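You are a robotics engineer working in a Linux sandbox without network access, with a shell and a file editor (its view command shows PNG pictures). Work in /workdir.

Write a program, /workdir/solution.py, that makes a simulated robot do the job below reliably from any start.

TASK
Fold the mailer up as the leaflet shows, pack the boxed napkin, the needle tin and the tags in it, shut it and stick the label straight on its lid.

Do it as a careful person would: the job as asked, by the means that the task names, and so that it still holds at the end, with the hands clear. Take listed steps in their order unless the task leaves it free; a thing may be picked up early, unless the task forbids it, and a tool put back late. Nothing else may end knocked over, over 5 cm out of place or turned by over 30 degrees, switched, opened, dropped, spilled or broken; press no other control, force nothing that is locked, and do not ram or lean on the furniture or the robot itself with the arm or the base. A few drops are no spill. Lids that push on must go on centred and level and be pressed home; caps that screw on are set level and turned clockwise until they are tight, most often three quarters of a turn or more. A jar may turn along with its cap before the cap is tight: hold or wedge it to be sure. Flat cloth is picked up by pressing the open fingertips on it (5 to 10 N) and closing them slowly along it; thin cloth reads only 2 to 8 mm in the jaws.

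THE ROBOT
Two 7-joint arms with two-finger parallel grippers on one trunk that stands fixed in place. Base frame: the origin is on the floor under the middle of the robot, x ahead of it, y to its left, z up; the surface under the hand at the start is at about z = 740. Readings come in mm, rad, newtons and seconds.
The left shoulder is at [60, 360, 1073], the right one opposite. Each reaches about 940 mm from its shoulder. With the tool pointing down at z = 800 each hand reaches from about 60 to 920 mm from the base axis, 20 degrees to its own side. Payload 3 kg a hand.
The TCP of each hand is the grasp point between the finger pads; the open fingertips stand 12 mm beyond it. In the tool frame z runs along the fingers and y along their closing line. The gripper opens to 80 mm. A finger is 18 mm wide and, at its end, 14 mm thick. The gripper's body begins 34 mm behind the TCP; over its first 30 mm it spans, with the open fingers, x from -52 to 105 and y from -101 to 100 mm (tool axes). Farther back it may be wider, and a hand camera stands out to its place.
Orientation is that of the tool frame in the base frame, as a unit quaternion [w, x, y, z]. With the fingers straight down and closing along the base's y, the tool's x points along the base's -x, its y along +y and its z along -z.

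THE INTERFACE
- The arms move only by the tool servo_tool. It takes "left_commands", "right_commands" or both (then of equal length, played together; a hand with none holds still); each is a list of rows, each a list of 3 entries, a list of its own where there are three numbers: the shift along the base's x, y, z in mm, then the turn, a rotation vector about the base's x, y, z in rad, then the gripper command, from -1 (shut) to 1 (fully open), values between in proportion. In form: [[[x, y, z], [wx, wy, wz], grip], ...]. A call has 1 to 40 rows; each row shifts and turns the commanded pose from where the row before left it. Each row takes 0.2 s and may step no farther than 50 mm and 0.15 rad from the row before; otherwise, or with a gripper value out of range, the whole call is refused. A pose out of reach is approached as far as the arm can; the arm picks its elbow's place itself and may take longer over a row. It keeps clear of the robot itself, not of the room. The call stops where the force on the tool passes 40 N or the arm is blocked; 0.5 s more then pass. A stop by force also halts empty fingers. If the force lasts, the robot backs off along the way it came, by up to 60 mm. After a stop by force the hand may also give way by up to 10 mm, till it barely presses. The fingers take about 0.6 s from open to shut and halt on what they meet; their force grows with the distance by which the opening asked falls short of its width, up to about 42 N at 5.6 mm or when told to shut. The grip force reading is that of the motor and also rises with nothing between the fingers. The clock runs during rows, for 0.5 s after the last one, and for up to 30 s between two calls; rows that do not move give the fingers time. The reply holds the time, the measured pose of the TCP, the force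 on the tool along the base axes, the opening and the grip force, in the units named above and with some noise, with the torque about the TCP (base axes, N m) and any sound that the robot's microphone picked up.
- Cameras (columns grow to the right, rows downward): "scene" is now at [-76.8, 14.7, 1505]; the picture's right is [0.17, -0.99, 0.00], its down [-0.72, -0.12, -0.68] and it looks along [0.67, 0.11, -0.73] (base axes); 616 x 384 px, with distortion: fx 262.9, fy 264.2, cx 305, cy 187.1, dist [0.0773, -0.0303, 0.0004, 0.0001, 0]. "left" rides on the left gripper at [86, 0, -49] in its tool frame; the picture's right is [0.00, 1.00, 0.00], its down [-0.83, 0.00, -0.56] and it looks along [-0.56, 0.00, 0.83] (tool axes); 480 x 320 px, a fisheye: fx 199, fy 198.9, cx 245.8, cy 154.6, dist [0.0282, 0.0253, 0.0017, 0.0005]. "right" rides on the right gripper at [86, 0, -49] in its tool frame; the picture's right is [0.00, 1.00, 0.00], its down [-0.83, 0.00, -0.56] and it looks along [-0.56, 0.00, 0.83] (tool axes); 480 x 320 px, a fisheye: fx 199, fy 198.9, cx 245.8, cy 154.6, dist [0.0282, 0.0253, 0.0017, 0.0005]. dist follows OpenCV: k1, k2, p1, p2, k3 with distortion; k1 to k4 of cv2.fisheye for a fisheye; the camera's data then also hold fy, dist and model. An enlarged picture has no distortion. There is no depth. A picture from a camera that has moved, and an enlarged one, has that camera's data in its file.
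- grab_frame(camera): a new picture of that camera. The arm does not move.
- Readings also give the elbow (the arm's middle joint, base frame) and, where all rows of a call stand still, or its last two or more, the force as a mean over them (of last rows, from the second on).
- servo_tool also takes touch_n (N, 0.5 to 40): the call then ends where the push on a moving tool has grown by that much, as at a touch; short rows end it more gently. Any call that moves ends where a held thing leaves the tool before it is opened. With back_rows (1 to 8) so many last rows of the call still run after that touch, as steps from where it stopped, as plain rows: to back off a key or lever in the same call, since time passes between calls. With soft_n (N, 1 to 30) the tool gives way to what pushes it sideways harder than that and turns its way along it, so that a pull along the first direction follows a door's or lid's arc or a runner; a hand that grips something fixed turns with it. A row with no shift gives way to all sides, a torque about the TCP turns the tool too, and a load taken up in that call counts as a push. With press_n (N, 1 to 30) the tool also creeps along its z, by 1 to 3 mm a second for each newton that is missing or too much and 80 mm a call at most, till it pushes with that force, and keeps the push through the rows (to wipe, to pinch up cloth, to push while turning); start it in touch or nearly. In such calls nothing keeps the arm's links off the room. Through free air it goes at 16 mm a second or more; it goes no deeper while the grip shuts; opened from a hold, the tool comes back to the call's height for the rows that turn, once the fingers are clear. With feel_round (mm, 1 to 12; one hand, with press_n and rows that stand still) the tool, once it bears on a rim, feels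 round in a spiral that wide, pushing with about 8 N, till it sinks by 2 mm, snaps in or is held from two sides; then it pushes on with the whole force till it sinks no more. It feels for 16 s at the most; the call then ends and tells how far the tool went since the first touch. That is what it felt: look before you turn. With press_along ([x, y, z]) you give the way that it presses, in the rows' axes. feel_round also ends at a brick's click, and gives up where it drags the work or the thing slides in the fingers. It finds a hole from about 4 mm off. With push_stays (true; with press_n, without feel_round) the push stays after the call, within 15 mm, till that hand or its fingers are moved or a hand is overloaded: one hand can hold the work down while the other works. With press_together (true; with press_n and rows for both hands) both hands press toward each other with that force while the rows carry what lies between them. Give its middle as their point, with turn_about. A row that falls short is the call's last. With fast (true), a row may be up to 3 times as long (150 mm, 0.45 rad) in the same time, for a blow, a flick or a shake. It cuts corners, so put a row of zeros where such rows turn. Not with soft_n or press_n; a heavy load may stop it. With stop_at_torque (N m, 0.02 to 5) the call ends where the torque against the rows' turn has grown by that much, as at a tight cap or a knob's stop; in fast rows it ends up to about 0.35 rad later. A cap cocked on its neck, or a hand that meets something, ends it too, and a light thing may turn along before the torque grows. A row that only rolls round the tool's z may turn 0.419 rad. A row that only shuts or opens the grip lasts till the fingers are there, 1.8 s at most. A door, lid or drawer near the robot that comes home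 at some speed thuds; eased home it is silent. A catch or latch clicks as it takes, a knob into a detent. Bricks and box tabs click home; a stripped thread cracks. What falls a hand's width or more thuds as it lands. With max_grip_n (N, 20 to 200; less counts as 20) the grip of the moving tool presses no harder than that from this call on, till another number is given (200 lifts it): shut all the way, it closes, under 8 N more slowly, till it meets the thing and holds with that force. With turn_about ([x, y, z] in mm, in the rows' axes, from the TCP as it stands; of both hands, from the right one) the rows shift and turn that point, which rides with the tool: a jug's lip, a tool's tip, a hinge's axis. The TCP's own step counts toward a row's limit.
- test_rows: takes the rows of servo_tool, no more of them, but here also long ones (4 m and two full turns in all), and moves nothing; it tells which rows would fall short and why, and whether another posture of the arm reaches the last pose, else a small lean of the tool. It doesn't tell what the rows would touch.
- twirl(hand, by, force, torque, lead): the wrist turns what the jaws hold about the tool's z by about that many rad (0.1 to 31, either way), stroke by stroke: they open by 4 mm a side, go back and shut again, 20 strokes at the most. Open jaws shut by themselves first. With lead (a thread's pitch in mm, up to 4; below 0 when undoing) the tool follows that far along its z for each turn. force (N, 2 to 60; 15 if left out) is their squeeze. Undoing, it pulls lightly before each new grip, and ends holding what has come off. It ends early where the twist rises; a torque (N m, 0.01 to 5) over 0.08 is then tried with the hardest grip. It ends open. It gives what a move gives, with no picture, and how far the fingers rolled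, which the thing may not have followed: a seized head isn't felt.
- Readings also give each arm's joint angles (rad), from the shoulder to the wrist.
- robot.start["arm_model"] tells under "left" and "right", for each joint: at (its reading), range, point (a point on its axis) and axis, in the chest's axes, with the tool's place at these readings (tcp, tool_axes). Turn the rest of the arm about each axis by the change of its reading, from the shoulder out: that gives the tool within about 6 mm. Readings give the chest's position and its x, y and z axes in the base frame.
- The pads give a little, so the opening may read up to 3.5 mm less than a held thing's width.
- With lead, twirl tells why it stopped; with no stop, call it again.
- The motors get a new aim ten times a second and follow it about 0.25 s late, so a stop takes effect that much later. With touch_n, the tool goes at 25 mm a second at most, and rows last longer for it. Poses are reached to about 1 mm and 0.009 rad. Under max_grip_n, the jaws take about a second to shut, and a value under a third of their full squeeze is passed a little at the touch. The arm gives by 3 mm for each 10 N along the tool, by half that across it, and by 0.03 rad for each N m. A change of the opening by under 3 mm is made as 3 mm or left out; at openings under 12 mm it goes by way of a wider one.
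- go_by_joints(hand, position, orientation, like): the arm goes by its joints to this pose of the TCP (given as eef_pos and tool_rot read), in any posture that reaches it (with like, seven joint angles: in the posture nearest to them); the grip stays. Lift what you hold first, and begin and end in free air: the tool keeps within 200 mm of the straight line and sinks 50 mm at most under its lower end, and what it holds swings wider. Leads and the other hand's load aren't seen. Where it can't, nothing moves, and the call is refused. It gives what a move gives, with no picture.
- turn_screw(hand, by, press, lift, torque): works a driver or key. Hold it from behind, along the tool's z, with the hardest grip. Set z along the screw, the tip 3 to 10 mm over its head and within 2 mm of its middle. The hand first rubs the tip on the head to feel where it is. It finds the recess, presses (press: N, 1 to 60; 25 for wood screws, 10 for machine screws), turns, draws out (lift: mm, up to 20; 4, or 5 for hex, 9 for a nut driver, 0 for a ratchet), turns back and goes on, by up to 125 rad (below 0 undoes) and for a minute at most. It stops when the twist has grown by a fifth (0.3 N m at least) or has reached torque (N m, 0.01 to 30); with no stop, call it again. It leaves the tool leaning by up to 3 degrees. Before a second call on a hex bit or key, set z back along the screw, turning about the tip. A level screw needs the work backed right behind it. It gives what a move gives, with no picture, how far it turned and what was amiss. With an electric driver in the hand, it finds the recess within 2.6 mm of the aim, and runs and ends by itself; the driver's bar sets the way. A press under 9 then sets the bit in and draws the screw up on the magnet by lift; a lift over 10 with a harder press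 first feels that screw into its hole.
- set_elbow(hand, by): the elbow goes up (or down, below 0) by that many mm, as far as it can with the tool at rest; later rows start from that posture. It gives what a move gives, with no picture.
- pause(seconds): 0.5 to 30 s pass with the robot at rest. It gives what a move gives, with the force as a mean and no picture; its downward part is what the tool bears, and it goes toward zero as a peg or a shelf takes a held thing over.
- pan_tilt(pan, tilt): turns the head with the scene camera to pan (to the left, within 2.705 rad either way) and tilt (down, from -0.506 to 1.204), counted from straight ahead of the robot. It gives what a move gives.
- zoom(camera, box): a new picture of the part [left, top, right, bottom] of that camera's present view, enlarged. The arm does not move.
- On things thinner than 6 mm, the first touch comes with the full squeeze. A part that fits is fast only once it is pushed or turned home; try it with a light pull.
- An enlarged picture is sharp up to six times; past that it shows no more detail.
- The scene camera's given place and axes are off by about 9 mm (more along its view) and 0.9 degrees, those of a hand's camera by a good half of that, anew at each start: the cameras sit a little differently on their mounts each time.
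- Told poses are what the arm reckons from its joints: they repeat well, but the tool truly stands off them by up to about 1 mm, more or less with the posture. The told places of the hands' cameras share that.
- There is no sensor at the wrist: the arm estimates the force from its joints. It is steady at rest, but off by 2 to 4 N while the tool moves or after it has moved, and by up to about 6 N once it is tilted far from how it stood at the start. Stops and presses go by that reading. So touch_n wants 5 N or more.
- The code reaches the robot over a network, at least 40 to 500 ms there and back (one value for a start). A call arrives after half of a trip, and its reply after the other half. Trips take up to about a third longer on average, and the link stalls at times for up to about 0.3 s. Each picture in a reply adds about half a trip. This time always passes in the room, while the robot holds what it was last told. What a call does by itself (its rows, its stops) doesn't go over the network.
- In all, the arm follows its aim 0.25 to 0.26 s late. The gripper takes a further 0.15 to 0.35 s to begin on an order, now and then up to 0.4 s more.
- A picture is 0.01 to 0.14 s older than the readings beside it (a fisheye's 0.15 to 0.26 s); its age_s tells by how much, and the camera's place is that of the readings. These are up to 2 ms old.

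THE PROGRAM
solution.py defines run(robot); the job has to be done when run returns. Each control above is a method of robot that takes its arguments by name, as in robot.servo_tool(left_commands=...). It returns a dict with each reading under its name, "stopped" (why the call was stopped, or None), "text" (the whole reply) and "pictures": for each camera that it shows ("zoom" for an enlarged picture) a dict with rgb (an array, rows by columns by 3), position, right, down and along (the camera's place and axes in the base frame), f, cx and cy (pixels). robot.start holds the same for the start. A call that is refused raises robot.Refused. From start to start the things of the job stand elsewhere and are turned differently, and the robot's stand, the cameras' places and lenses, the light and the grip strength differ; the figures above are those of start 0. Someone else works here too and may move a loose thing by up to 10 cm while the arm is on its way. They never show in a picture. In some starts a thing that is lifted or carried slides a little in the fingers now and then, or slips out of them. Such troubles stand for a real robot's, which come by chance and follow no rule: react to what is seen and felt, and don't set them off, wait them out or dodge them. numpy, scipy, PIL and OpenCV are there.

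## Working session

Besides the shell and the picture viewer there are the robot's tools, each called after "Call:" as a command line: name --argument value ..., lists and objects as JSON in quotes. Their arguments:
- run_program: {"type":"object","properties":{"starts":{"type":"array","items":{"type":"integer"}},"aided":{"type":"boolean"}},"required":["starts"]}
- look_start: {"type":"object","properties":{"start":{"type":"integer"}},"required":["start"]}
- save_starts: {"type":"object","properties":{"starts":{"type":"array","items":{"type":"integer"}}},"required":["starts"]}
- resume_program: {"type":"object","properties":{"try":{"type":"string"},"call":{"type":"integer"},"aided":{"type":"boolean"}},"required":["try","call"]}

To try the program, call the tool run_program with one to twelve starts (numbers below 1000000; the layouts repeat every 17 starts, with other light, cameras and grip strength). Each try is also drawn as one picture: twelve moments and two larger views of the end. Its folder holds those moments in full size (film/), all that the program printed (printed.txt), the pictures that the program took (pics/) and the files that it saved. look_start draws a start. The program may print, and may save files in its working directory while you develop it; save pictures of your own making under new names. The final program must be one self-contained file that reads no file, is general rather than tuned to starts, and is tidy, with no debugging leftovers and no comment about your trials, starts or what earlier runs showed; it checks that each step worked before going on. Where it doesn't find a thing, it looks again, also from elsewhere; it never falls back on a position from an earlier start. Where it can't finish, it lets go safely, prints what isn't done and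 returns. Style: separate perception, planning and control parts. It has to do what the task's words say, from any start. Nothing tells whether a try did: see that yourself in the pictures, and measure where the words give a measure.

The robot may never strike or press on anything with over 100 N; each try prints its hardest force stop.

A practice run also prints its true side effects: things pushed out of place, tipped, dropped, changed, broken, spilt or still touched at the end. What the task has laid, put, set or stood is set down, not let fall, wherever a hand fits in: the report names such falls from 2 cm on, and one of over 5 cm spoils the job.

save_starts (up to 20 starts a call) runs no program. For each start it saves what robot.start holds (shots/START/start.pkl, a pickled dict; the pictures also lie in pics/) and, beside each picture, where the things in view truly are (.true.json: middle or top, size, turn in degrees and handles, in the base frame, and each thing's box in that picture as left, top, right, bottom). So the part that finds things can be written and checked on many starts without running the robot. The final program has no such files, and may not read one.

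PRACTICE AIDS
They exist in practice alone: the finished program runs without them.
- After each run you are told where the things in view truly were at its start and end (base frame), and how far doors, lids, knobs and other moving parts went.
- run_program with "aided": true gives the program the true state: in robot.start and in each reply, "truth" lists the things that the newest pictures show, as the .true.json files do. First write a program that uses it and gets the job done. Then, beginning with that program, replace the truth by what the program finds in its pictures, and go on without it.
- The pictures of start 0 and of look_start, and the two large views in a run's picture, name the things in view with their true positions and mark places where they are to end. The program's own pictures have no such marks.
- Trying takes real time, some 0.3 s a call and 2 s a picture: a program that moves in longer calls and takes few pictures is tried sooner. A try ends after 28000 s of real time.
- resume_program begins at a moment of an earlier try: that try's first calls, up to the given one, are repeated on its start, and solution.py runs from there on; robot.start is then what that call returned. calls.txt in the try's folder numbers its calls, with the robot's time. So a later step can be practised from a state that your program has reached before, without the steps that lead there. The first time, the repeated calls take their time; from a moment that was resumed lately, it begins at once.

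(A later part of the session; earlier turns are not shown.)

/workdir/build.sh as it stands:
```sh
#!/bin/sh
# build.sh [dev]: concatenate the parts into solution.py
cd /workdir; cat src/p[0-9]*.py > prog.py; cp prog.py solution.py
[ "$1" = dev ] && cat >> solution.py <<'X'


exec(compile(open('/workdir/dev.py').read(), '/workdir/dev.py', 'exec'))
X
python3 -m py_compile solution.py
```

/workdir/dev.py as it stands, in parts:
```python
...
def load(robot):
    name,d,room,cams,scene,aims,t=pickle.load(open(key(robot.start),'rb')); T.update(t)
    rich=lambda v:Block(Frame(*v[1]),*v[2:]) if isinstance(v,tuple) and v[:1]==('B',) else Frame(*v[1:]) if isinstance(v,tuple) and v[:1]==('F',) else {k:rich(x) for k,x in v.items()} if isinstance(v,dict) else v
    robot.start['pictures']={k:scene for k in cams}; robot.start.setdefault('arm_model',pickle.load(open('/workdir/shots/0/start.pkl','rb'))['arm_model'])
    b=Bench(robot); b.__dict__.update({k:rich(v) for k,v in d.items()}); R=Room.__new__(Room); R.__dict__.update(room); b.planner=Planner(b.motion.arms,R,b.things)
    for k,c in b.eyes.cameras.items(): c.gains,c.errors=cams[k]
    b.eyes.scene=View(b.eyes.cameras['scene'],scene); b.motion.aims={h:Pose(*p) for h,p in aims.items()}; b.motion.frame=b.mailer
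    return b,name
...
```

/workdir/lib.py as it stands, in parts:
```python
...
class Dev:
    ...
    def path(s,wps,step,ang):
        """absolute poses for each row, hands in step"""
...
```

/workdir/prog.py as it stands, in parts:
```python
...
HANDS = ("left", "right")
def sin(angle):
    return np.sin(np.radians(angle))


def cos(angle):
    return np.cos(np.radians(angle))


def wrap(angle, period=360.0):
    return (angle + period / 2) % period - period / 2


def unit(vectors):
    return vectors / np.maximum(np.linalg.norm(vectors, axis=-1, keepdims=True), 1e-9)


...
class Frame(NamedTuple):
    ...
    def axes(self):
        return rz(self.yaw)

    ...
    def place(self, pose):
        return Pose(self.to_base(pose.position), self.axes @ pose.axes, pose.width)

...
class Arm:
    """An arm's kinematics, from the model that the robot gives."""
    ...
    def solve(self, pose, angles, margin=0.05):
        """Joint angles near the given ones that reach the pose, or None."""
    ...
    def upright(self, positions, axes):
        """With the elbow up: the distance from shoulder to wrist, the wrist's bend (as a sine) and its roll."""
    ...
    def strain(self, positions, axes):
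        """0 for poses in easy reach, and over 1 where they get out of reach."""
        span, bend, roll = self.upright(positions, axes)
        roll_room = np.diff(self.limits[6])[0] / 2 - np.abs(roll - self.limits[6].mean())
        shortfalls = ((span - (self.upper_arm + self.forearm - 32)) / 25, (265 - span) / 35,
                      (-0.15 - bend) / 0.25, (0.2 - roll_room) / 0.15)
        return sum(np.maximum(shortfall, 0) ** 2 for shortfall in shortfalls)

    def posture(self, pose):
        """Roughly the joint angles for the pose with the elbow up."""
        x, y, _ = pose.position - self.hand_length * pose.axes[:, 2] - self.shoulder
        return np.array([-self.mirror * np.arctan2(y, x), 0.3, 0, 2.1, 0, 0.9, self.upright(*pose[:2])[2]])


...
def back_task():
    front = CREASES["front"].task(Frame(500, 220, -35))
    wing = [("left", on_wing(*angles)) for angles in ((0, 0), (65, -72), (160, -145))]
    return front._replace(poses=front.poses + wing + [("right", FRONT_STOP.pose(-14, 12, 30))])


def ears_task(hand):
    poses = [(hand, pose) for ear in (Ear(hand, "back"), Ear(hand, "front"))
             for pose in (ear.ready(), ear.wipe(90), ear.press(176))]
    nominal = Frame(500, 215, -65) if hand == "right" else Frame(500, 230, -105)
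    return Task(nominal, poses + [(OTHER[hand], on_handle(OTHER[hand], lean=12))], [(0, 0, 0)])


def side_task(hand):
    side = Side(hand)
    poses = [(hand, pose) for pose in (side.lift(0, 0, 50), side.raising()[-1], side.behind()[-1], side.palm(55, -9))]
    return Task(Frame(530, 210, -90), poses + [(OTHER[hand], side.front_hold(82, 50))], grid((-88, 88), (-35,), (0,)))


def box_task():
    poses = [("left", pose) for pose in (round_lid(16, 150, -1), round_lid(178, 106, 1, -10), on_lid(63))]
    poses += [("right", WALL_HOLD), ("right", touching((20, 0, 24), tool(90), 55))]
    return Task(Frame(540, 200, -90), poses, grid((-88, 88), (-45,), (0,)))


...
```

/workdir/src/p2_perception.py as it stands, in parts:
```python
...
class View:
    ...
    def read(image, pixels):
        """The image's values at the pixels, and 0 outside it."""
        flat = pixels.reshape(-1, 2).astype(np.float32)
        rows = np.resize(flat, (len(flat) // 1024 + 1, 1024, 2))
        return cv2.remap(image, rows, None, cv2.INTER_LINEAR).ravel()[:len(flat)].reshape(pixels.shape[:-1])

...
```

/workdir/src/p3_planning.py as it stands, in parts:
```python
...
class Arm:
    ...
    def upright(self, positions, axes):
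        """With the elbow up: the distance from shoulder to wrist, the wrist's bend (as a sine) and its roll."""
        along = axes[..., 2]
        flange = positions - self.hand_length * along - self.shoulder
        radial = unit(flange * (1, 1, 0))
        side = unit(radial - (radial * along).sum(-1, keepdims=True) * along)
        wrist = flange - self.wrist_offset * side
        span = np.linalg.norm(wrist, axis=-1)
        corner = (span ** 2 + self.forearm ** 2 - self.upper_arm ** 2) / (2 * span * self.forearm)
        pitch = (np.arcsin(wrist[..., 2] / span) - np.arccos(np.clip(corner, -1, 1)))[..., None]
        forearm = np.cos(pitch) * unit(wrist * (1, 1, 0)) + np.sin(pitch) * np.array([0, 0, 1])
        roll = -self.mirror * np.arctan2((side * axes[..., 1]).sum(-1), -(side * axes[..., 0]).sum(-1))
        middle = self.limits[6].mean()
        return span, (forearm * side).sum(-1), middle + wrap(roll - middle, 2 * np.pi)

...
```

```bash
cd /workdir; wc -l ops.py lib.py; grep -n "^def " ops.py
```

```text
  359 ops.py
  151 lib.py
  510 total
3:def up(ps,h): return (ps[0]+[0,0,h],)+tuple(ps[1:])
4:def sh(d,ps,v): return (ps[0]+d.A@np.asarray(v,float),)+tuple(ps[1:])
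5:def lift(d,h,dz,g=None): p,R=d.cmd[h]; return (p+[0,0,dz],R,g)
6:def hold_pose(d,p,spin,lx=0,ly=0,w=40):
35:def run_stages(robot,stages,stop=None):
45:def inner(d,sg):
55:def grab(d,sg):
59:def carry(d,h,x,y,yaw):
65:def move(d,x,y,yaw):
68:def wings(d):
79:def tuck(d):
87:def front(d):
94:def zpose(d,B,L,s=50,h=25,X=-77,w=0):
97:def back(d):
114:def slide(d,h,x,y,yaw):
119:def ear_poses(W,sx,sy,z=38,r=32):
127:def ear(d,sx,sy,erect=False):
140:def hold_inner(d,sg):
142:def lean_inner(d,sg,a):
144:def let_go(d,h,w=40,dz=110):
146:def ears_r(d):
150:def ears_l(d):
153:def side_poses(W,sg,Y=6):
163:def front_hold(W,sg,w=0,lean=34,z=46,a=90,X=48,back=0):
165:def side(d,sg):
178:def lock(d,sg):
187:def park(d):
190:def bframe(d):
192:def peek(d):
198:def iframe(d,n):
200:def q7(h,ps):
203:def reposition(d):
210:def shove(d):
214:def put(d,n,s,X,z):
225:def pack(d):
227:def lid_poses(W,X):
236:def raise_lid(d):
245:def enter(d):
255:def press_lid(d):
262:def put_long(d,n,z):
270:def pack(d):
272:def lid2(W,X=0):
277:def raise_lid(d):
287:def enter(d):
293:def press_lid(d):
295:def jfree(d,h,ps):
299:def lab(d,say=''):
301:def watch(d,at=None,r=None,cam='right'):
303:def label_a(d):
315:def lori(al,be):
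318:def lpose(d,y,z,w,be=BE,back=0,x=0,n=0):
321:def label_pick(d):
330:def label_put(d):
339:def low_pose(d,p,R,w=0):
342:def label_put(d):
353:def label_dab(d):
```

```bash
cd /workdir && sed -n 84,359p ops.py; cat sheet.py z.sh
```

```text
    f.raise_('left',12,22); f.over('left',122,40,25,80,20); d.pause(8)
    d.go(left=[f.face(a,42,25) for a in (100,80,60)]+[up(f.face(50,45,25),80)],step=10,say='back')
    d.go(right=[lift(d,'right',15),lift(d,'right',140)],step=15,say='free')
def front(d):
    d.frame(); H=hold_pose(d,[0,38,3],-180,0,25,50); f=Flap(d,(0,-51.5),-90,65,44)
    d.jgo('right',f.edge(0,-9,0,130)); d.jgo('left',up(H,130))
    d.go(left=up(H,12),right=f.edge(0,-9,0,12))
    d.go(left=[up(H,0),sh(d,H,(-2,-3,-8))],right=f.edge(0,-9,0,3),step=1.5,say='down')
    f.raise_('right',13,22); f.over('right',150,46,28,80,22); d.go(right=sh(d,f.face(154,46,28,-6),(0,-4,0)),step=2,say='press')
    d.go(left=[lift(d,'left',15),lift(d,'left',110)],say='alone')
def zpose(d,B,L,s=50,h=25,X=-77,w=0):
    c=np.array([X,51.5+65*cos(B),1.5+65*sin(B)]); Q=rx(B+L)
    return d.W(c+Q@[0,s,h],Q@tool(-180),(0,0,0))+(G(w),)
def back(d):
    d.frame(); Z=lambda B,L,**k:zpose(d,B,L,**k)
    d.jgo('left',Z(0,0,h=110,X=-72,w=50)); d.go(left=[Z(0,0,h=110,X=-72,w=50),Z(0,0,h=32,X=-72,w=50)],step=20)
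    d.go(left=Z(0,0,h=22,X=-74,w=50),step=1,say='seat')
    d.go(left=[Z(0,0,h=22,X=-74)]*4,say='pinch')
    Z=lambda B,L:zpose(d,B,L,h=22)
    path=lambda *P:[Z(*(np.array(a)+(np.array(b)-a)*t)) for a,b in zip(P,P[1:]) for t in np.linspace(0,1,7)[1:]]
    d.go(left=path((0,0),(22,0),(35,-45),(65,-72)),step=4,ang=0.05,say='65'); d.go(left=path((65,-72),(34,-42)),step=6,say='relax')
    f=Flap(d,(0,-51.5),-90,65,44); g=Flap(d,(-25,-51.5),-90,65,44)
    d.go(right=[f.face(a,46,28) for a in (150,130,110,90,75)],step=6,say='F free')
    d.go(right=[g.pose(-14,12,30),g.pose(-2.5,12,30)],step=3,say='stop')
    for a,b in (((34,-42),(95,-98)),((95,-98),(130,-122)),((130,-122),(160,-145))): d.go(left=path(a,b),step=4,ang=0.05,say=str(b))
    d.pause(12,'held')
    d.go(left=path((160,-145),(130,-122),(94,-88)),step=6,ang=0.05,say='back'); p,R=d.cmd['left']
    d.go(left=[(p,R,G(40))]*2+[(p-R[:,2]*70,R)],step=15,say='free')
    d.go(right=[g.pose(-20,12,30),g.pose(-40,130,30)])

def slide(d,h,x,y,yaw):
    p,R=d.cmd[h]; p=d.A.T@(p-d.o); R=d.A.T@R; o=d.o[:2].copy(); y0=np.degrees(np.arctan2(d.A[1,0],d.A[0,0])); wp=[]
    for t in np.linspace(0,1,8)[1:]:
        d.frame(o+(np.array([x,y])-o)*t,y0+(yaw-y0)*t); wp.append(d.W(p,R,(0,0,0)))
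    d.go(**{h:wp},step=15,ang=0.06,say='carried')
def ear_poses(W,sx,sy,z=38,r=32):
    w=62 if sy>0 else 32
    c=np.array([sx*85,sy*51.5,z]); u=lambda e:np.array([sx*cos(e),-sy*sin(e),0]); n=lambda e:np.array([sx*sin(e),sy*cos(e),0])
    P=lambda e,off=1.5,w=w if sy>0 else 16:W(c+r*u(e)+(off-w/2)*n(e),tool(sx*sy*(90-e)))+(G(w),)
    def Q(e):
        k=np.interp(e,[90,130,172],[r-8.7,r-4,r-2]); p=c+k*u(e)+1.5*n(e)
        return W(p+[-sx*w/2,-sy*8.7,0],tool(0))+(G(w),)
    return P,Q
def ear(d,sx,sy,erect=False):
    h=HAND[sx]; P,Q=ear_poses(d.W,sx,sy)
    d.jgo(h,up(P(0,50,76),90),1); d.go(**{h:[up(P(0,50,76),85),P(0,50,76)]},step=20)
    d.go(**{h:[P(0,o,w) for o,w in ((42,68),(34,62),(26,62 if sy>0 else 46),(18,62 if sy>0 else 32))]+[P(0,10),P(0)]},step=5,say='0')
    d.go(**{h:[P(e) for e in range(10,91,10)]},ang=0.1,say='90')
    d.go(**{h:[Q(90)]*2+[Q(e) for e in range(98,180,8)]+[sh(d,Q(176),(0,sy*7,0))]},step=4,say='176'); d.pause(6)
    d.go(**{h:[Q(e) for e in (170,150,130,110,90)]},step=10,say='free')
    if erect:
        c=np.array([0,51.5,1.5]); v=np.array([sx*80,-21.5,36])
        E=lambda a,w:d.W(c+rx(a)@v,tool(0,0,8-a*0.6))+(G(w),)
        d.go(**{h:[E(0,40),E(0,20)]+[E(0,0)]*4},step=8,say='pinch'); d.go(**{h:[E(a,0) for a in (7,14,21,27)]},step=3,say='erect'); d.pause(4)
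        d.go(**{h:[E(24,0),E(24,30),E(24,30),E(24,30)]},say='open')
    d.go(**{h:lift(d,h,90)},step=20)
def hold_inner(d,sg):
    d.frame(); d.jgo(HAND[sg],d.W([sg*159.5,0,150],tool(0))); grab(d,sg)
def lean_inner(d,sg,a):
    d.go(**{HAND[sg]:[up(d.W(np.array([sg*159.5,0,1.5])+34.5*np.array([sg*sin(k),0,cos(k)]),tool(0,sg*k,0)),-4*k/12) for k in (a/2,a)]},ang=0.07,step=3)
def let_go(d,h,w=40,dz=110):
    p,R=d.cmd[h]; d.go(**{h:[(p,R,G(w))]*3+[(p-R[:,2]*45,R),(p-R[:,2]*45+[0,0,dz-45],R)]},step=20,say='let go')
def ears_r(d):
    d.go(right=(np.array([450,-50,950.]),d.cmd['right'][1]))
    hold_inner(d,-1); slide(d,'left',500,215,-65); lean_inner(d,-1,12); d.frame()
    ear(d,1,1); ear(d,1,-1); lean_inner(d,-1,-0.1); let_go(d,'left')
def ears_l(d):
    hold_inner(d,1); slide(d,'right',500,230,-105); lean_inner(d,1,12); d.frame()
    ear(d,-1,1,True); ear(d,-1,-1); lean_inner(d,1,-0.1); slide(d,'right',500,215,-90); let_go(d,'right')
def side_poses(W,sg,Y=6):
    corner=lambda a:np.array([88.2+72.1*cos(a),1.5+72.1*sin(a)])
    def pinch(a,lean,w=0,k=36):
        u,z=corner(a)+k*np.array([-sin(lean),cos(lean)]); return W([sg*u,22,z],tool(0,-sg*lean,0))+(G(w),)
    def outer(u,z,lean,w):
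        """outer finger's pad edge at (u,z)"""
        return W([sg*u,Y,z],tool(0,sg*lean,0),(0,-sg*w/2,12))+(G(w),)
    def sweep(a,lean,off=0,w=80,deep=10):
        u,z=corner(a)+1.5*np.array([cos(a)+sin(a),sin(a)-cos(a)])+[off,0]-deep*np.array([sin(lean),cos(lean)]); return outer(u,z,lean,w)
    return pinch,outer,sweep
def front_hold(W,sg,w=0,lean=34,z=46,a=90,X=48,back=0):
    Q=rx(90-a); R=Q@tool(sg*90,-sg*lean,0); return W(np.array([0,-51.5,1.5])+Q@np.array([-sg*X,0,z-1.5])-back*R[:,2],R)+(G(w),)
def side(d,sg):
    d.frame(); h,o=HAND[sg],HAND[-sg]; pinch,outer,sweep=side_poses(d.W,sg); H=lambda **k:front_hold(d.W,sg,**k)
    d.jgo(h,up(pinch(0,0,50),100),1); d.jgo(o,H(w=50,a=82,back=90),1)
    d.go(**{o:[H(w=50,a=82,back=80),H(w=50,a=82)],h:[up(pinch(0,0,50),90),pinch(0,0,50)]},step=20)
    d.go(**{h:[pinch(0,0)]*4},say='pinch')
    d.go(**{o:[H(w=30,a=84),H(w=20,a=86),H(w=10,a=88)]+[H(a=91)]*3+[up(H(a=91),-3)]},step=2,say='hold')
    d.go(**{h:[pinch(a,min(0,(40-a)*0.6)) for a in range(8,89,8)]},step=5,ang=0.07,say='up'); d.pause(8)
    d.go(**{h:[pinch(72,-15),pinch(54,0)]},step=5,ang=0.06,say='back')
    d.go(**{h:[pinch(54,0,w) for w in (20,40,40,40)]+[pinch(54,0,40,85)]},step=15,say='off')
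    B=lambda u,z,w=62:outer(u+14+w,z,0,w)
    d.go(**{h:[B(165,140),B(165,98)]},step=20,say='behind')
    d.go(**{h:[B(110,100),B(60,100),B(42,92),B(32,78)]},step=6,say='32')
    d.go(**{h:[B(31,60),B(31,50,52),B(31,40,46),B(31,29,45)]},step=4,say='down')
def lock(d,sg):
    d.frame(); h,o=HAND[sg],HAND[-sg]; pinch,outer,sweep=side_poses(d.W,sg)
    d.go(**{h:[outer(90,29,2,w) for w in np.linspace(45,15,7)]+[outer(90,29,2,15)]*2},say='15')
    C=lambda u,z,lean,w:d.W([sg*u,6,z],tool(0,sg*lean,0),(0,0,-34))+(G(w),)
    for z,l in ((65,2),(65,-9),(62,-9),(59,-9),(56,-9),(53,-9)): d.go(**{h:[C(84,z,l,15)]},step=1,ang=0.02,say=f'{z} {l}')
    d.go(**{h:[C(84,70,-5,15)]},step=2,say='up')
    d.go(**{h:[C(84,72,0,w) for w in (26,26,26)]+[C(87,150,0,26)]},step=15,say='free')
    let_go(d,o)

def park(d):
    d.go(left=lift(d,'left',60),right=lift(d,'right',60))
    d.jgo('left',(np.array([480,420,1000.]),rz(-90)@tool(0)))
def bframe(d):
    b=d.T['label feeder']; A=rz(b['yaw']); d.frame(np.array(b['centre'])-A@[0,96,0],b['yaw'])
def peek(d):
    park(d); bframe(d)
    d.jgo('right',d.W([0,-40,170],tool(0)),1); d.look('right'); d.snap(at=(0,40,60),r=110,cam='right')
    d.jgo('right',d.W([70,40,130],tool(90)),1); d.look('right'); d.snap(at=(0,60,60),r=110,cam='right')
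    d.snap(at=(0,30,40),r=110)
    for n in ('label','label feeder','boxed napkin'): print(d.T[n])
def iframe(d,n):
    b=d.T[n]; d.frame(b['centre'],b['yaw'])
def q7(h,ps):
    p,R=ps[:2]; m=1 if h=='left' else -1
    q=-m*np.arctan2(p[1]-m*360,p[0]-60)+m*np.arctan2(-R[1,0],-R[0,0]); return (q+0.785+np.pi)%(2*np.pi)-np.pi
def reposition(d):
    d.go(left=lift(d,'left',60),right=lift(d,'right',60)); d.jgo('right',(np.array([480,-100,1000.]),rz(-90)@tool(0)))
    d.note(d.r.grab_frame(camera='scene')); d.frame(); P=lambda z,w:d.W([-85,-10,z],tool(0))+(G(w),)
    d.jgo('left',P(160,40)); d.go(left=[P(160,40),P(50,40)]); d.go(left=[P(50,0)]*4,say='pinch')
    slide(d,'left',540,200,-90); let_go(d,'left',36,130)
    d.jgo('left',(np.array([480,460,1000.]),rz(-90)@tool(0)))
    d.note(d.r.grab_frame(camera='scene')); d.frame()
def shove(d):
    iframe(d,'boxed napkin'); sg=1; P=lambda x,z:d.W([sg*x,0,z],tool(0,0,-12))+(G(0),)
    d.jgo('right',P(-84,130),1); d.go(right=[P(-84,130),P(-84,10)],step=25); d.go(right=[P(6,10)],step=6,say='shoved'); d.go(right=[P(0,10),P(0,130)])
    d.look('right'); print(d.T['boxed napkin'])
def put(d,n,s,X,z):
    iframe(d,n); w=d.T[n]['size'][1]
    sp=min((90,-90),key=lambda a:abs(q7('right',d.W([s,0,0],tool(a))))) if not s else 90*np.sign(s)
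    P=lambda z,w:d.W([s,0,z],tool(sp))+(G(w),)
    d.jgo('right',P(130,w+20))
    for zz in (90,60,35):
        d.go(right=P(zz,w+20)); d.note(d.r.grab_frame(camera='right')); iframe(d,n)
    d.go(right=[P(35,w+20),P(12,w+20)],step=25); d.go(right=[P(12,0)]*4); d.go(right=P(130,0),step=25)
    d.frame(); P=lambda z,w:d.W([X+s*np.sign(sp),0,z],tool(90))+(G(w),)
    d.jgo('right',P(130,0)); d.go(right=[P(z+10,0)],step=20); d.go(right=[P(z,0)],step=3); d.go(right=[P(z,w+4.5)]*4); d.go(right=[P(z,w-12)]*3+[P(130,w-12)] if w>45 else [P(130,w+4.5)],step=25,say='out')
    d.note(d.r.grab_frame(camera='right')); print(d.T[n]['centre'])
def pack(d):
    put(d,'boxed napkin',20,0,24); put(d,'needle tin',0,-30,26); put(d,'tags',0,30,26)
def lid_poses(W,X):
    H=np.array([X,51.5,66.5])
    def rim(a,R,lean,edge,w=44):
        """fingertip corner at polar angle a (0 = straight back, 90 = up) about the hinge; edge +1: the front corner"""
        return W(H+R*np.array([0,cos(a),sin(a)]),tool(0,0,lean),(8.7*edge,0,12))+(G(w),)
    def on_tuck(th,tau,r,lean,off=0,w=44):
        u=lambda a:np.array([0,-cos(a),sin(a)]); n=lambda a:np.array([0,sin(a),cos(a)])
        return W(H+99.9*u(th)+r*u(th-tau)+(1.5+off)*n(th-tau),tool(0,0,lean),(-8.7,0,12))+(G(w),)
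    return rim,on_tuck
def raise_lid(d):
    d.note(d.r.grab_frame(camera='scene')); d.frame(); rim,on=lid_poses(d.W,-25)
    H=d.W([89.7,0,68],tool(90,35,0),(-1,0,12))+(G(66),)
    d.jgo('right',up(H,90)); d.jgo('left',up(rim(16,150,0,1),90))
    d.go(right=[up(H,90),up(H,8)],left=[up(rim(16,150,0,1),90),rim(16,150,0,1)],step=20)
    d.go(right=[H,sh(d,H,(1,0,-7))],step=1.5,say='hold')
    d.go(left=[rim(18,125,0,1),rim(23,106,0,1)],step=4,say='near')
    for a0,a1 in ((23,45),(45,70),(70,95),(95,120),(120,140)):
        d.go(left=[rim(a,np.interp(a,[23,90,140],[106,104,100]),np.interp(a,[100,160],[0,-15]),np.interp(a,[75,115],[1,-1])) for a in np.linspace(a0,a1,6)[1:]],step=7,ang=0.06); d.show(str(a1))
def enter(d):
    rim,on=lid_poses(d.W,-25)
    d.go(left=[rim(a,102,-10,-1) for a in (150,160)],step=5); d.pause(2,'held')
    d.go(left=[rim(a,104,-10,-1) for a in (150,140,130,120,110)]+[rim(115,140,-10,-1)],step=10,say='free')
    d.go(right=sh(d,d.cmd['right'],(0,0,-5)),step=1.5,say='hold')
    d.note(d.r.grab_frame(camera='scene')); d.frame(); rim,on=lid_poses(d.W,-15)
    th=90-d.T['mailer lid']['now']; r=45
    d.go(left=[on(th,67,r,-15,25),on(th,67,r,-15,4)],step=10,say='near')
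    for t,tau in ((th,75),((th+40)/2,90),(41,102),(39,112),(33,113),(27,110)):
        d.go(left=on(t,tau,r,-15),step=2.5); d.show(f'{t:.0f} {tau}')
def press_lid(d):
    rim,on=lid_poses(d.W,-15)
    d.go(left=[on(27,110,45,-15,14)],step=4,say='off'); d.pause(1,'rest')
    P=lambda z:d.W([-15,-30,z],tool(0))+(G(44),)
    d.go(left=[lift(d,'left',50),P(150)],step=15,say='over')
    for z in (100,85,76,72,69,66): d.go(left=P(z),step=3 if z>80 else 1,say=str(z))
    d.pause(3); d.go(left=P(130),step=8,say='free'); d.pause(3,'rest')
def put_long(d,n,z):
    iframe(d,n); w=55; sp=min((0,180),key=lambda a:abs(q7('right',d.W([0,0,0],tool(a)))))
    P=lambda z,w:d.W([0,0,z],tool(sp))+(G(w),)
    d.jgo('right',P(130,w+20))
    for zz in (90,60,35): d.go(right=P(zz,w+20)); d.note(d.r.grab_frame(camera='right')); print(zz,d.T[n]['centre'],d.T['label']['centre']); iframe(d,n)
    d.go(right=[P(35,w+20),P(12,w+20)],step=25); d.go(right=[P(12,0)]*4); d.go(right=P(130,0),step=25)
    d.frame(); P=lambda z,w:d.W([0,0,z],tool(0))+(G(w),)
    d.jgo('right',P(130,0)); d.go(right=[P(z+10,0)],step=20); d.go(right=[P(z,0)],step=3); d.go(right=[P(z,w+8)]*4+[P(130,w+8)],step=25,say='out')
def pack(d):
    put(d,'boxed napkin',20,0,24); put(d,'needle tin',0,0,26); put_long(d,'tags',42)
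def lid2(W,X=0):
    H=np.array([X,51.5,66.5]); T=lambda l:tool(-90,0,l); s=np.sign(T(0)[1,1])
    rim=lambda a,R,lean,edge:W(H+R*np.array([0,cos(a),sin(a)]),T(lean),(0,14*edge*s,12))+(G(0),)
    palm=lambda Y,z,lean,y:W([X,Y,z],T(lean),(0,y*s,-34))+(G(0),)
    return rim,palm
def raise_lid(d):
    d.note(d.r.grab_frame(camera='scene')); d.frame(); rim,palm=lid2(d.W)
    H=d.W([89.7,0,68],tool(90,35,0),(-1,0,12))+(G(66),)
    d.jgo('right',up(H,90)); d.jgo('left',up(rim(16,150,0,-1),90))
    d.go(right=[up(H,90),up(H,8)],left=[up(rim(16,150,0,-1),90),rim(16,150,0,-1)],step=20)
    d.go(right=[H,sh(d,H,(1,0,-11))],step=1.5,say='hold')
    d.go(left=[rim(18,125,0,-1),rim(23,106,0,-1)],step=4,say='near')
    for a0,a1 in ((23,70),(70,120),(120,160)):
        d.go(left=[rim(a,np.interp(a,[23,90,140],[106,104,103]),0,np.interp(a,[75,125],[-1,1])) for a in np.linspace(a0,a1,8)[1:]],step=9,ang=0.06); d.show(str(a1),['left'])
    d.go(left=[rim(a,105,0,1) for a in (150,135,120,105)]+[rim(105,150,0,1)],step=12,say='free')
def enter(d):
    rim,palm=lid2(d.W)
    for P in ([(112,150,0),(116,120,0)],[(122,100,0),(128,90,0)],[(140,90,0),(150,90,0)],[(160,90,-5),(170,90,-10)],[(177,91,-10)]):
        d.go(left=[rim(*p,1) for p in P],step=3,say=str(P[-1]))
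    d.go(left=[rim(178,106,-6,1)],step=2,say='off')
    for Y,z in ((-56,112),(-56,100),(-56,85),(-56,72),(-56,69),(-56,66),(-56,63)): d.go(left=palm(Y,z,-2,25),step=3 if z>70 else 1,say=str(z))
def press_lid(d):
    d.pause(3); d.go(left=lift(d,'left',20),step=2,say='free'); d.go(left=lift(d,'left',70),step=10,say='free'); d.pause(5,'rest')
def jfree(d,h,ps):
    p,R=ps[:2]; x,y,z,w=Rot.from_matrix(R).as_quat()
    r=d.note(d.r.go_by_joints(hand=h,position=[float(v) for v in p],orientation=[w,x,y,z])); d.cmd[h]=(np.array(p),R)
    print('  jfree',h,np.round(r[h+'_joint angles'],2).tolist(),r['stopped'])
def lab(d,say=''):
    L=d.T['label']; print('   label',say,I(d.A.T@(np.array(L['centre'])-d.o)),L['yaw'],L['tilt'],L['foot_top_z'],L['size'])
def watch(d,at=None,r=None,cam='right'):
    d.pause(0.5); d.note(d.r.zoom(camera=cam,box=[126,150,366,310]))
def label_a(d):
    d.note(d.r.grab_frame(camera='scene')); iframe(d,'label'); lean=25
    R=tool(90,0,-lean); s=np.sign(R[1,1])
    A=lambda y,z,w:d.W([0,y,81+z],R,(0,s*w/2,12))+(G(w),)
    B=lambda y,z,w:d.W([0,y,81+z],R,(0,-s*w/2,4))+(G(w),)
    jfree(d,'right',B(-47,80,40)); d.go(right=[B(-47,80,40),B(-47,0,40)],step=20); watch(d,(0,-25,85)); lab(d)
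    d.go(right=[B(-35.5,0,40)],step=2); watch(d,(0,-25,85)); lab(d,'push')
    d.go(right=[B(-34,5,40),B(-31,10,40)],step=2); watch(d,(0,-25,85)); lab(d,'up')
    d.go(right=[B(-26,12,30),A(-19,2,12)],step=1.5); watch(d,(0,-25,85)); lab(d,'in')
    d.go(right=[A(-19,1.5,w) for w in (9,6,3,0,0,0,0)],say='pinch'); watch(d,(0,-25,85)); lab(d,'pinch')
    d.go(right=[A(-12,25,0)],step=3); watch(d,(0,-15,95)); lab(d,'peel')
    d.go(right=[A(0,60,0),A(0,90,0)],step=4,say='up'); watch(d,(0,10,130),80); lab(d,'up')
def lori(al,be):
    return max((rx(-be)@rz(al)@tool(sp,0,-90) for sp in (90,-90)),key=lambda R:R[2,0])
AL,BE=-45,40
def lpose(d,y,z,w,be=BE,back=0,x=0,n=0):
    """middle of the pads at label point (x,y,z)"""
    R=lori(AL,be); return d.W(np.array([x,y,z])-back*R[:,2]+n*np.array([0,sin(be),cos(be)]),R,(0,0,5))+(G(w),)
def label_pick(d):
    d.go(right=[lift(d,'right',20),lift(d,'right',120)],step=15); d.jgo('left',(np.array([480,460,1000.]),rz(-90)@tool(0)))
    d.jgo('right',(np.array([560,-150,1000.]),rz(-90)@tool(90)))
    d.note(d.r.grab_frame(camera='scene')); iframe(d,'label'); x=10*np.sign(AL)
    P=lambda y,z,w,**k:lpose(d,y,81+z,w,x=x,**k)
    jfree(d,'right',P(-70,70,36)); d.go(right=[P(-70,70,36),P(-65,4,36)],step=20); d.go(right=[P(-30,3,36)],step=5); watch(d); lab(d)
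    d.go(right=[P(-30,6,w) for w in (30,24,18,12,6,0,0,0,0)],say='pinch'); watch(d); lab(d,'pinch')
    d.go(right=[P(-26,25,0)],step=3); watch(d); lab(d,'peel')
    d.go(right=[P(-20,50,0),P(-20,90,0)],step=5,say='up'); watch(d); lab(d,'up')
def label_put(d):
    d.note(d.r.grab_frame(camera='scene')); d.frame(); x=20+10*np.sign(AL)
    P=lambda y,z,w,**k:lpose(d,y,68+z,w,x=x,**k)
    jfree(d,'right',P(-25,110,0)); d.go(right=[P(-25,110,0),P(-25,60,0)],step=15); watch(d); lab(d,'60')
    d.go(right=[P(-23,40,0)],step=3); watch(d); lab(d,'40')
    d.go(right=[P(-27,22,0)],step=3,say='22'); watch(d); lab(d,'22')
    d.go(right=[P(-27,22,w,n=w/2) for w in (6,12,18,18,18)],say='open'); watch(d); lab(d,'open')
    d.go(right=[P(-60,24,18,n=9)],step=3,say='away'); watch(d); lab(d,'away')
    d.go(right=[P(-70,90,18,n=9)],step=10); d.snap(at=(0,0,68),r=90); lab(d,'end')
def low_pose(d,p,R,w=0):
    """the lowest point of the shut fingertips at p"""
    off=np.array([8.7*np.sign(-R[2,0])*(abs(R[2,0])>.05),14*np.sign(-R[2,1])*(abs(R[2,1])>.05),12]); return d.W(p,R,off)+(G(w),)
def label_put(d):
    d.note(d.r.grab_frame(camera='scene')); d.frame(); x=20+10*np.sign(AL)
    P=lambda y,z,w,**k:lpose(d,y,68+z,w,x=x,**k)
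    R=rz(-45)@tool(0,0,38); Q=lambda z,b=0:low_pose(d,np.array([20,24,68+z])-b*R[:,2],R)
    jfree(d,'right',P(-25,110,0)); d.go(right=[P(-25,110,0),P(-25,60,0)],step=15)
    d.go(right=[P(-24,40,0),P(-28,21,0)],step=3,say='21'); lab(d,'21')
    d.jgo('left',Q(20,110),1); d.go(left=[Q(20,100),Q(8)],step=15); d.go(left=[Q(1),Q(-4)],step=1,say='press'); watch(d); lab(d,'press')
    d.go(right=[P(-28,21,w,n=w/2) for w in (6,12,18,18,18)],say='open'); watch(d); lab(d,'open')
    for y in (-33,-40,-60): d.go(right=[P(y,21,18,n=9)],step=2); d.show(str(y)); watch(d); lab(d,'away')
    d.go(left=[Q(10),Q(10,100)],step=10); d.go(right=[P(-100,90,18,n=9)],step=10); d.jgo('left',(np.array([520,420,1000.]),rz(-90)@tool(0)))
    d.jgo('right',(np.array([500,-200,1000.]),rz(-90)@tool(90))); d.snap(at=(0,0,68),r=80); lab(d,'end')
def label_dab(d):
    P=lambda x,y,z:d.W([x,y,68+z],tool(0))+(G(0),)
    d.jgo('left',P(20,28,80)); d.go(left=P(20,28,8),step=20)
    for y in (30,15,0,-15,-30):
        for x in (8,32): d.go(left=[P(x,y,4)],step=8); d.go(left=[P(x,y,1),P(x,y,-5),P(x,y,-5)],step=1.5,say='dab' if x==8 else None); d.go(left=P(x,y,4),step=5)
    d.go(left=P(20,-20,110)); d.look('left'); lab(d,'end'); d.snap(at=(0,0,68),r=80,cam='left')
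    d.go(left=P(-200,0,200)); d.snap(at=(0,0,68),r=80)
import sys, cv2, numpy as np
def sheet(files,out,cols=3,w=480,rot=False,gain=1.0):
    ims=[]
    for f in files:
        im=cv2.imread(f)
        if rot: im=im[::-1,::-1].copy()
        h=int(im.shape[0]*w/im.shape[1]); im=cv2.resize(im,(w,h),interpolation=cv2.INTER_AREA if w<im.shape[1] else cv2.INTER_CUBIC)
        im=np.clip(im*gain,0,255).astype(np.uint8)
        cv2.putText(im,f.split('/')[-1][:-4],(4,14),0,0.45,(0,255,255),1)
        ims.append(im)
    rows=[]
    for i in range(0,len(ims),cols):
        r=ims[i:i+cols]; H=max(x.shape[0] for x in r)
        r=[np.vstack([x,np.zeros((H-x.shape[0],w,3),np.uint8)]) for x in r]
        while len(r)<cols: r.append(np.zeros((H,w,3),np.uint8))
        rows.append(np.hstack(r))
    cv2.imwrite(out,np.vstack(rows))
if __name__=='__main__':
    import argparse
    a=argparse.ArgumentParser(); a.add_argument('files',nargs='+'); a.add_argument('-o',default='/workdir/view/s.png'); a.add_argument('-c',type=int,default=3); a.add_argument('-w',type=int,default=480); a.add_argument('-r',action='store_true'); a.add_argument('-g',type=float,default=1.0)
    a=a.parse_args(); sheet(a.files,a.o,a.c,a.w,a.r,a.g)
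#!/bin/sh
# contact sheet of the newest run's pictures: z.sh pattern width cols [gain] [run]
cd /workdir; R=${5:-$(ls -d runs/* | tail -1)}; python3 -c "
import cv2,numpy as np; cv2.imwrite('view/s.png',np.zeros((8,8,3),np.uint8))"
python3 sheet.py $(ls $R/pics/*$1.png | head -12) -w $2 -c $3 -g ${4:-1.3}
```

```bash
cd /workdir && cat /tmp/t5.py; cat > /tmp/t6.py <<'E'
import sys; sys.path.insert(0,'/workdir')
from prog import *
import pickle
np.set_printoptions(precision=2, suppress=True, linewidth=200)
st=pickle.load(open('/workdir/shots/0/start.pkl','rb'))
arms={h:Arm(st,h) for h in HANDS}
def up2(self,positions,axes,k):
    along = axes[..., 2]
    flange = positions - self.hand_length * along - self.shoulder
    radial = unit(flange * (1, 1, 0))
    side = unit(radial - (radial * along).sum(-1, keepdims=True) * along)
    wrist = flange - self.wrist_offset * side
    span = np.linalg.norm(wrist, axis=-1)
    corner = (span ** 2 + self.forearm ** 2 - self.upper_arm ** 2) / (2 * span * self.forearm)
    pitch = (np.arcsin(wrist[..., 2] / span) - np.arccos(np.clip(corner, -1, 1)))[..., None]
    forearm = np.cos(pitch) * unit(wrist * (1, 1, 0)) + np.sin(pitch) * np.array([0, 0, 1])
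    d=forearm+k*radial
    side=unit(d-(d*along).sum(-1,keepdims=True)*along)
    roll = -self.mirror * np.arctan2((side * axes[..., 1]).sum(-1), -(side * axes[..., 0]).sum(-1))
    middle = self.limits[6].mean()
    return middle + wrap(roll - middle, 2 * np.pi)
for name,t in (('sl',side_task('left')),('sr',side_task('right')),('box',box_task()),('back',back_task()),('er',ears_task('right')),('el',ears_task('left'))):
    for h,p in t.poses:
        P=t.nominal.place(p); a=arms[h]
        q=a.solve(P,a.posture(P))
        print(name,h,'%.2f'%a.strain(*P[:2]),np.array(a.upright(*P[:2])),np.array([up2(a,*P[:2],k) for k in (0,0.3)]),q)
E
./build.sh dev; python3 /tmp/t6.py
```

```text
import sys; sys.path.insert(0,'/workdir')
from prog import *
import pickle
st=pickle.load(open('/workdir/shots/13/start.pkl','rb')); arms={h:Arm(st,h) for h in HANDS}; A=Frame(500,210,-90)
for n,t in (('in',crease_task(A,'left inner','right inner')),('wi',crease_task(A,'right wing','left wing')),('tu',crease_task(Frame(500,220,-35),'tuck')),('ba',back_task()),('eR',ears_task('right')),('eL',ears_task('left')),('sR',side_task('right')),('sL',side_task('left')),('bx',box_task())):
    for h,p in t.poses:
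        g=t.nominal.place(p); a=arms[h]; c=a.strain(*g[:2])
        if c>0.02: q=a.solve(g,a.posture(g)); print(n,h,'%.2f'%c,'span %.0f bend %.2f roll %.2f'%a.upright(*g[:2]),p.position.round(),None if q is None else q.round(2))
sl left 0.00 [411.55   0.52  -0.02] [-0.02 -0.02] [-0.02  0.4   0.    2.4  -0.    0.34 -0.02]
sl left 0.00 [409.73   0.65  -0.11] [-0.64 -0.5 ] [-0.28  0.27  0.25  2.36  0.74  0.68 -0.66]
sl left 0.00 [392.36   0.62  -0.13] [-0.13 -0.13] [-0.13  0.21  0.    2.47 -0.    0.46 -0.13]
sl left 0.00 [410.8    0.49   0.19] [0.47 0.36] [ 0.3   0.47 -0.15  2.4  -0.28  0.31  0.43]
sl right 5.76 [501.66   0.08   2.24] [0.96 1.56] [ 0.36  0.81  0.62  2.02  0.67 -0.12  1.55]
sr right 0.00 [557.64   0.73   0.69] [0.69 0.69] [ 0.69  0.69 -0.    1.84  0.    0.61  0.69]
sr right 0.00 [526.61   0.5    0.57] [0.07 0.23] [0.43 0.6  0.32 1.94 0.61 0.37 0.12]
sr right 0.00 [509.16   0.75   0.65] [0.65 0.65] [ 0.65  0.47 -0.    2.04  0.    0.63  0.65]
sr right 0.00 [620.24   0.87   0.82] [0.89 0.87] [ 0.85  0.88 -0.05  1.53 -0.1   0.84  0.89]
sr left 0.00 [321.08   0.21   1.45] [0.24 0.63] [-0.32  0.32  0.45  2.56  1.38  0.45  0.31]
box left 0.00 [620.23   0.88  -1.34] [-1.34 -1.34] [ 0.23  0.74  0.    1.53 -0.    0.87 -1.34]
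box left 0.00 [326.12   0.28  -1.16] [-0.95 -1.06] [ 0.52  0.22 -0.17  2.68 -0.27  0.08 -0.95]
box left 0.00 [351.31   0.34  -1.18] [-1.15 -1.17] [ 0.4   0.37 -0.02  2.6  -0.03  0.13 -1.16]
box right 0.00 [519.98   0.36  -1.04] [-1.84 -1.56] [ 0.29  0.71  0.5   1.94  0.79  0.24 -1.69]
box right 0.00 [640.99   0.84  -0.73] [-0.73 -0.73] [ 0.84  0.93 -0.    1.42  0.    0.79 -0.73]
back right 0.00 [523.86   0.65  -0.05] [-0.04 -0.05] [ 0.91  0.68 -0.    1.99 -0.    0.5  -0.04]
back right 0.00 [508.17   0.25  -0.05] [-0.11 -0.08] [ 0.89  0.67  0.03  2.05  0.03  0.04 -0.08]
back right 0.00 [557.1    0.19  -0.05] [-0.14 -0.09] [ 0.89  0.83  0.03  1.84  0.03 -0.02 -0.08]
back left 0.00 [440.29   0.66  -2.06] [-2.53 -2.4 ] [-0.07  0.52  0.21  2.28  0.49  0.61 -2.5 ]
back left 0.00 [399.81   0.45  -2.27] [-2.27 -2.27] [-0.09  0.45  0.    2.44 -0.    0.25 -2.27]
back left 0.00 [382.96   0.61  -2.25] [-2.38 -2.34] [-0.11  0.27  0.07  2.5   0.18  0.46 -2.39]
back left 0.00 [305.79   0.28  -1.87] [-1.18 -1.49] [ 0.56  0.25 -0.42  2.68 -0.88  0.17 -1.17]
back right 0.00 [502.15  -0.03  -0.01] [-3.06 -0.02] [ 0.95  0.78  0.01  2.07  0.   -0.24 -0.01]
er right 0.00 [654.81   0.88  -1.27] [-1.27 -1.27] [ 0.74  0.96 -0.    1.33  0.    0.85 -1.27]
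er right 0.00 [634.7    0.85   0.4 ] [0.4 0.4] [ 0.84  0.89 -0.    1.45  0.    0.8   0.4 ]
er right 0.00 [665.15   0.89   0.43] [0.43 0.43] [ 0.86  1.   -0.    1.26 -0.    0.89  0.43]
er right 0.13 [535.63   0.7    1.93] [1.93 1.93] [ 0.8   0.64 -0.    1.94  0.    0.56  1.93]
er right 0.00 [590.19   0.78   0.39] [0.39 0.39] [ 0.83  0.77 -0.    1.69  0.    0.68  0.39]
er right 0.00 [588.43   0.78   0.46] [0.46 0.46] [ 0.89  0.76 -0.    1.7   0.    0.68  0.46]
er left 0.00 [281.72   0.21   0.3 ] [-0.44 -0.06] [-0.48  0.27  0.51  2.76  0.85  0.07 -0.39]
el left 0.00 [451.36   0.58  -1.77] [-1.77 -1.77] [ 0.06  0.47  0.    2.26 -0.    0.41 -1.77]
el left 0.00 [399.68   0.51  -0.09] [-0.09 -0.09] [ 0.17  0.38  0.    2.44 -0.    0.32 -0.09]
el left 0.00 [417.22   0.53  -0.03] [-0.03 -0.03] [ 0.24  0.41  0.    2.38 -0.    0.35 -0.03]
el left 0.00 [330.08   0.4    1.31] [1.31 1.31] [ 0.    0.27  0.    2.67 -0.    0.2   1.31]
el left 0.00 [364.46   0.45  -0.15] [-0.15 -0.15] [ 0.11  0.32  0.    2.56 -0.    0.26 -0.15]
el left 0.00 [341.14   0.42  -0.07] [-0.07 -0.07] [ 0.2   0.28  0.    2.64 -0.    0.22 -0.07]
el right 0.00 [469.62   0.4    1.04] [0.83 0.92] [0.7  0.57 0.12 2.19 0.18 0.2  0.89]
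```

```bash
cd /workdir && python3 - <<'E'
import re
p='src/p3_planning.py'; s=open(p).read()
s=s.replace('''        side = unit(radial - (radial * along).sum(-1, keepdims=True) * along)
        wrist = flange - self.wrist_offset * side
''','''
        def across(direction):
            return unit(direction - (direction * along).sum(-1, keepdims=True) * along)

        wrist = flange - self.wrist_offset * across(radial)
''')
s=s.replace('''        roll = -self.mirror * np.arctan2((side * axes''','''        side = across(forearm + 0.3 * radial)
        roll = -self.mirror * np.arctan2((side * axes''')
s=s.replace("return span, (forearm * side).sum(-1), middle","return span, (forearm * across(radial)).sum(-1), middle")
open(p,'w').write(s)
E
echo '{"stop":"left_side"}' > cfg.json; ./build.sh dev; python3 /tmp/t5.py; grep pause runs/081_start15/calls.txt | tail -3; ls runs | tail -3
```

```text
tu right 1.79 span 721 bend 0.79 roll -0.04 [  0. 141.  18.] None
eR right 0.13 span 536 bend 0.70 roll 1.93 [117. -64.  50.] [ 0.8   0.64 -0.    1.94  0.    0.56  1.93]
205 317.3 s pause
208 333.5 s pause
210 337.4 s pause
080_start14
080_start8
081_start15
```

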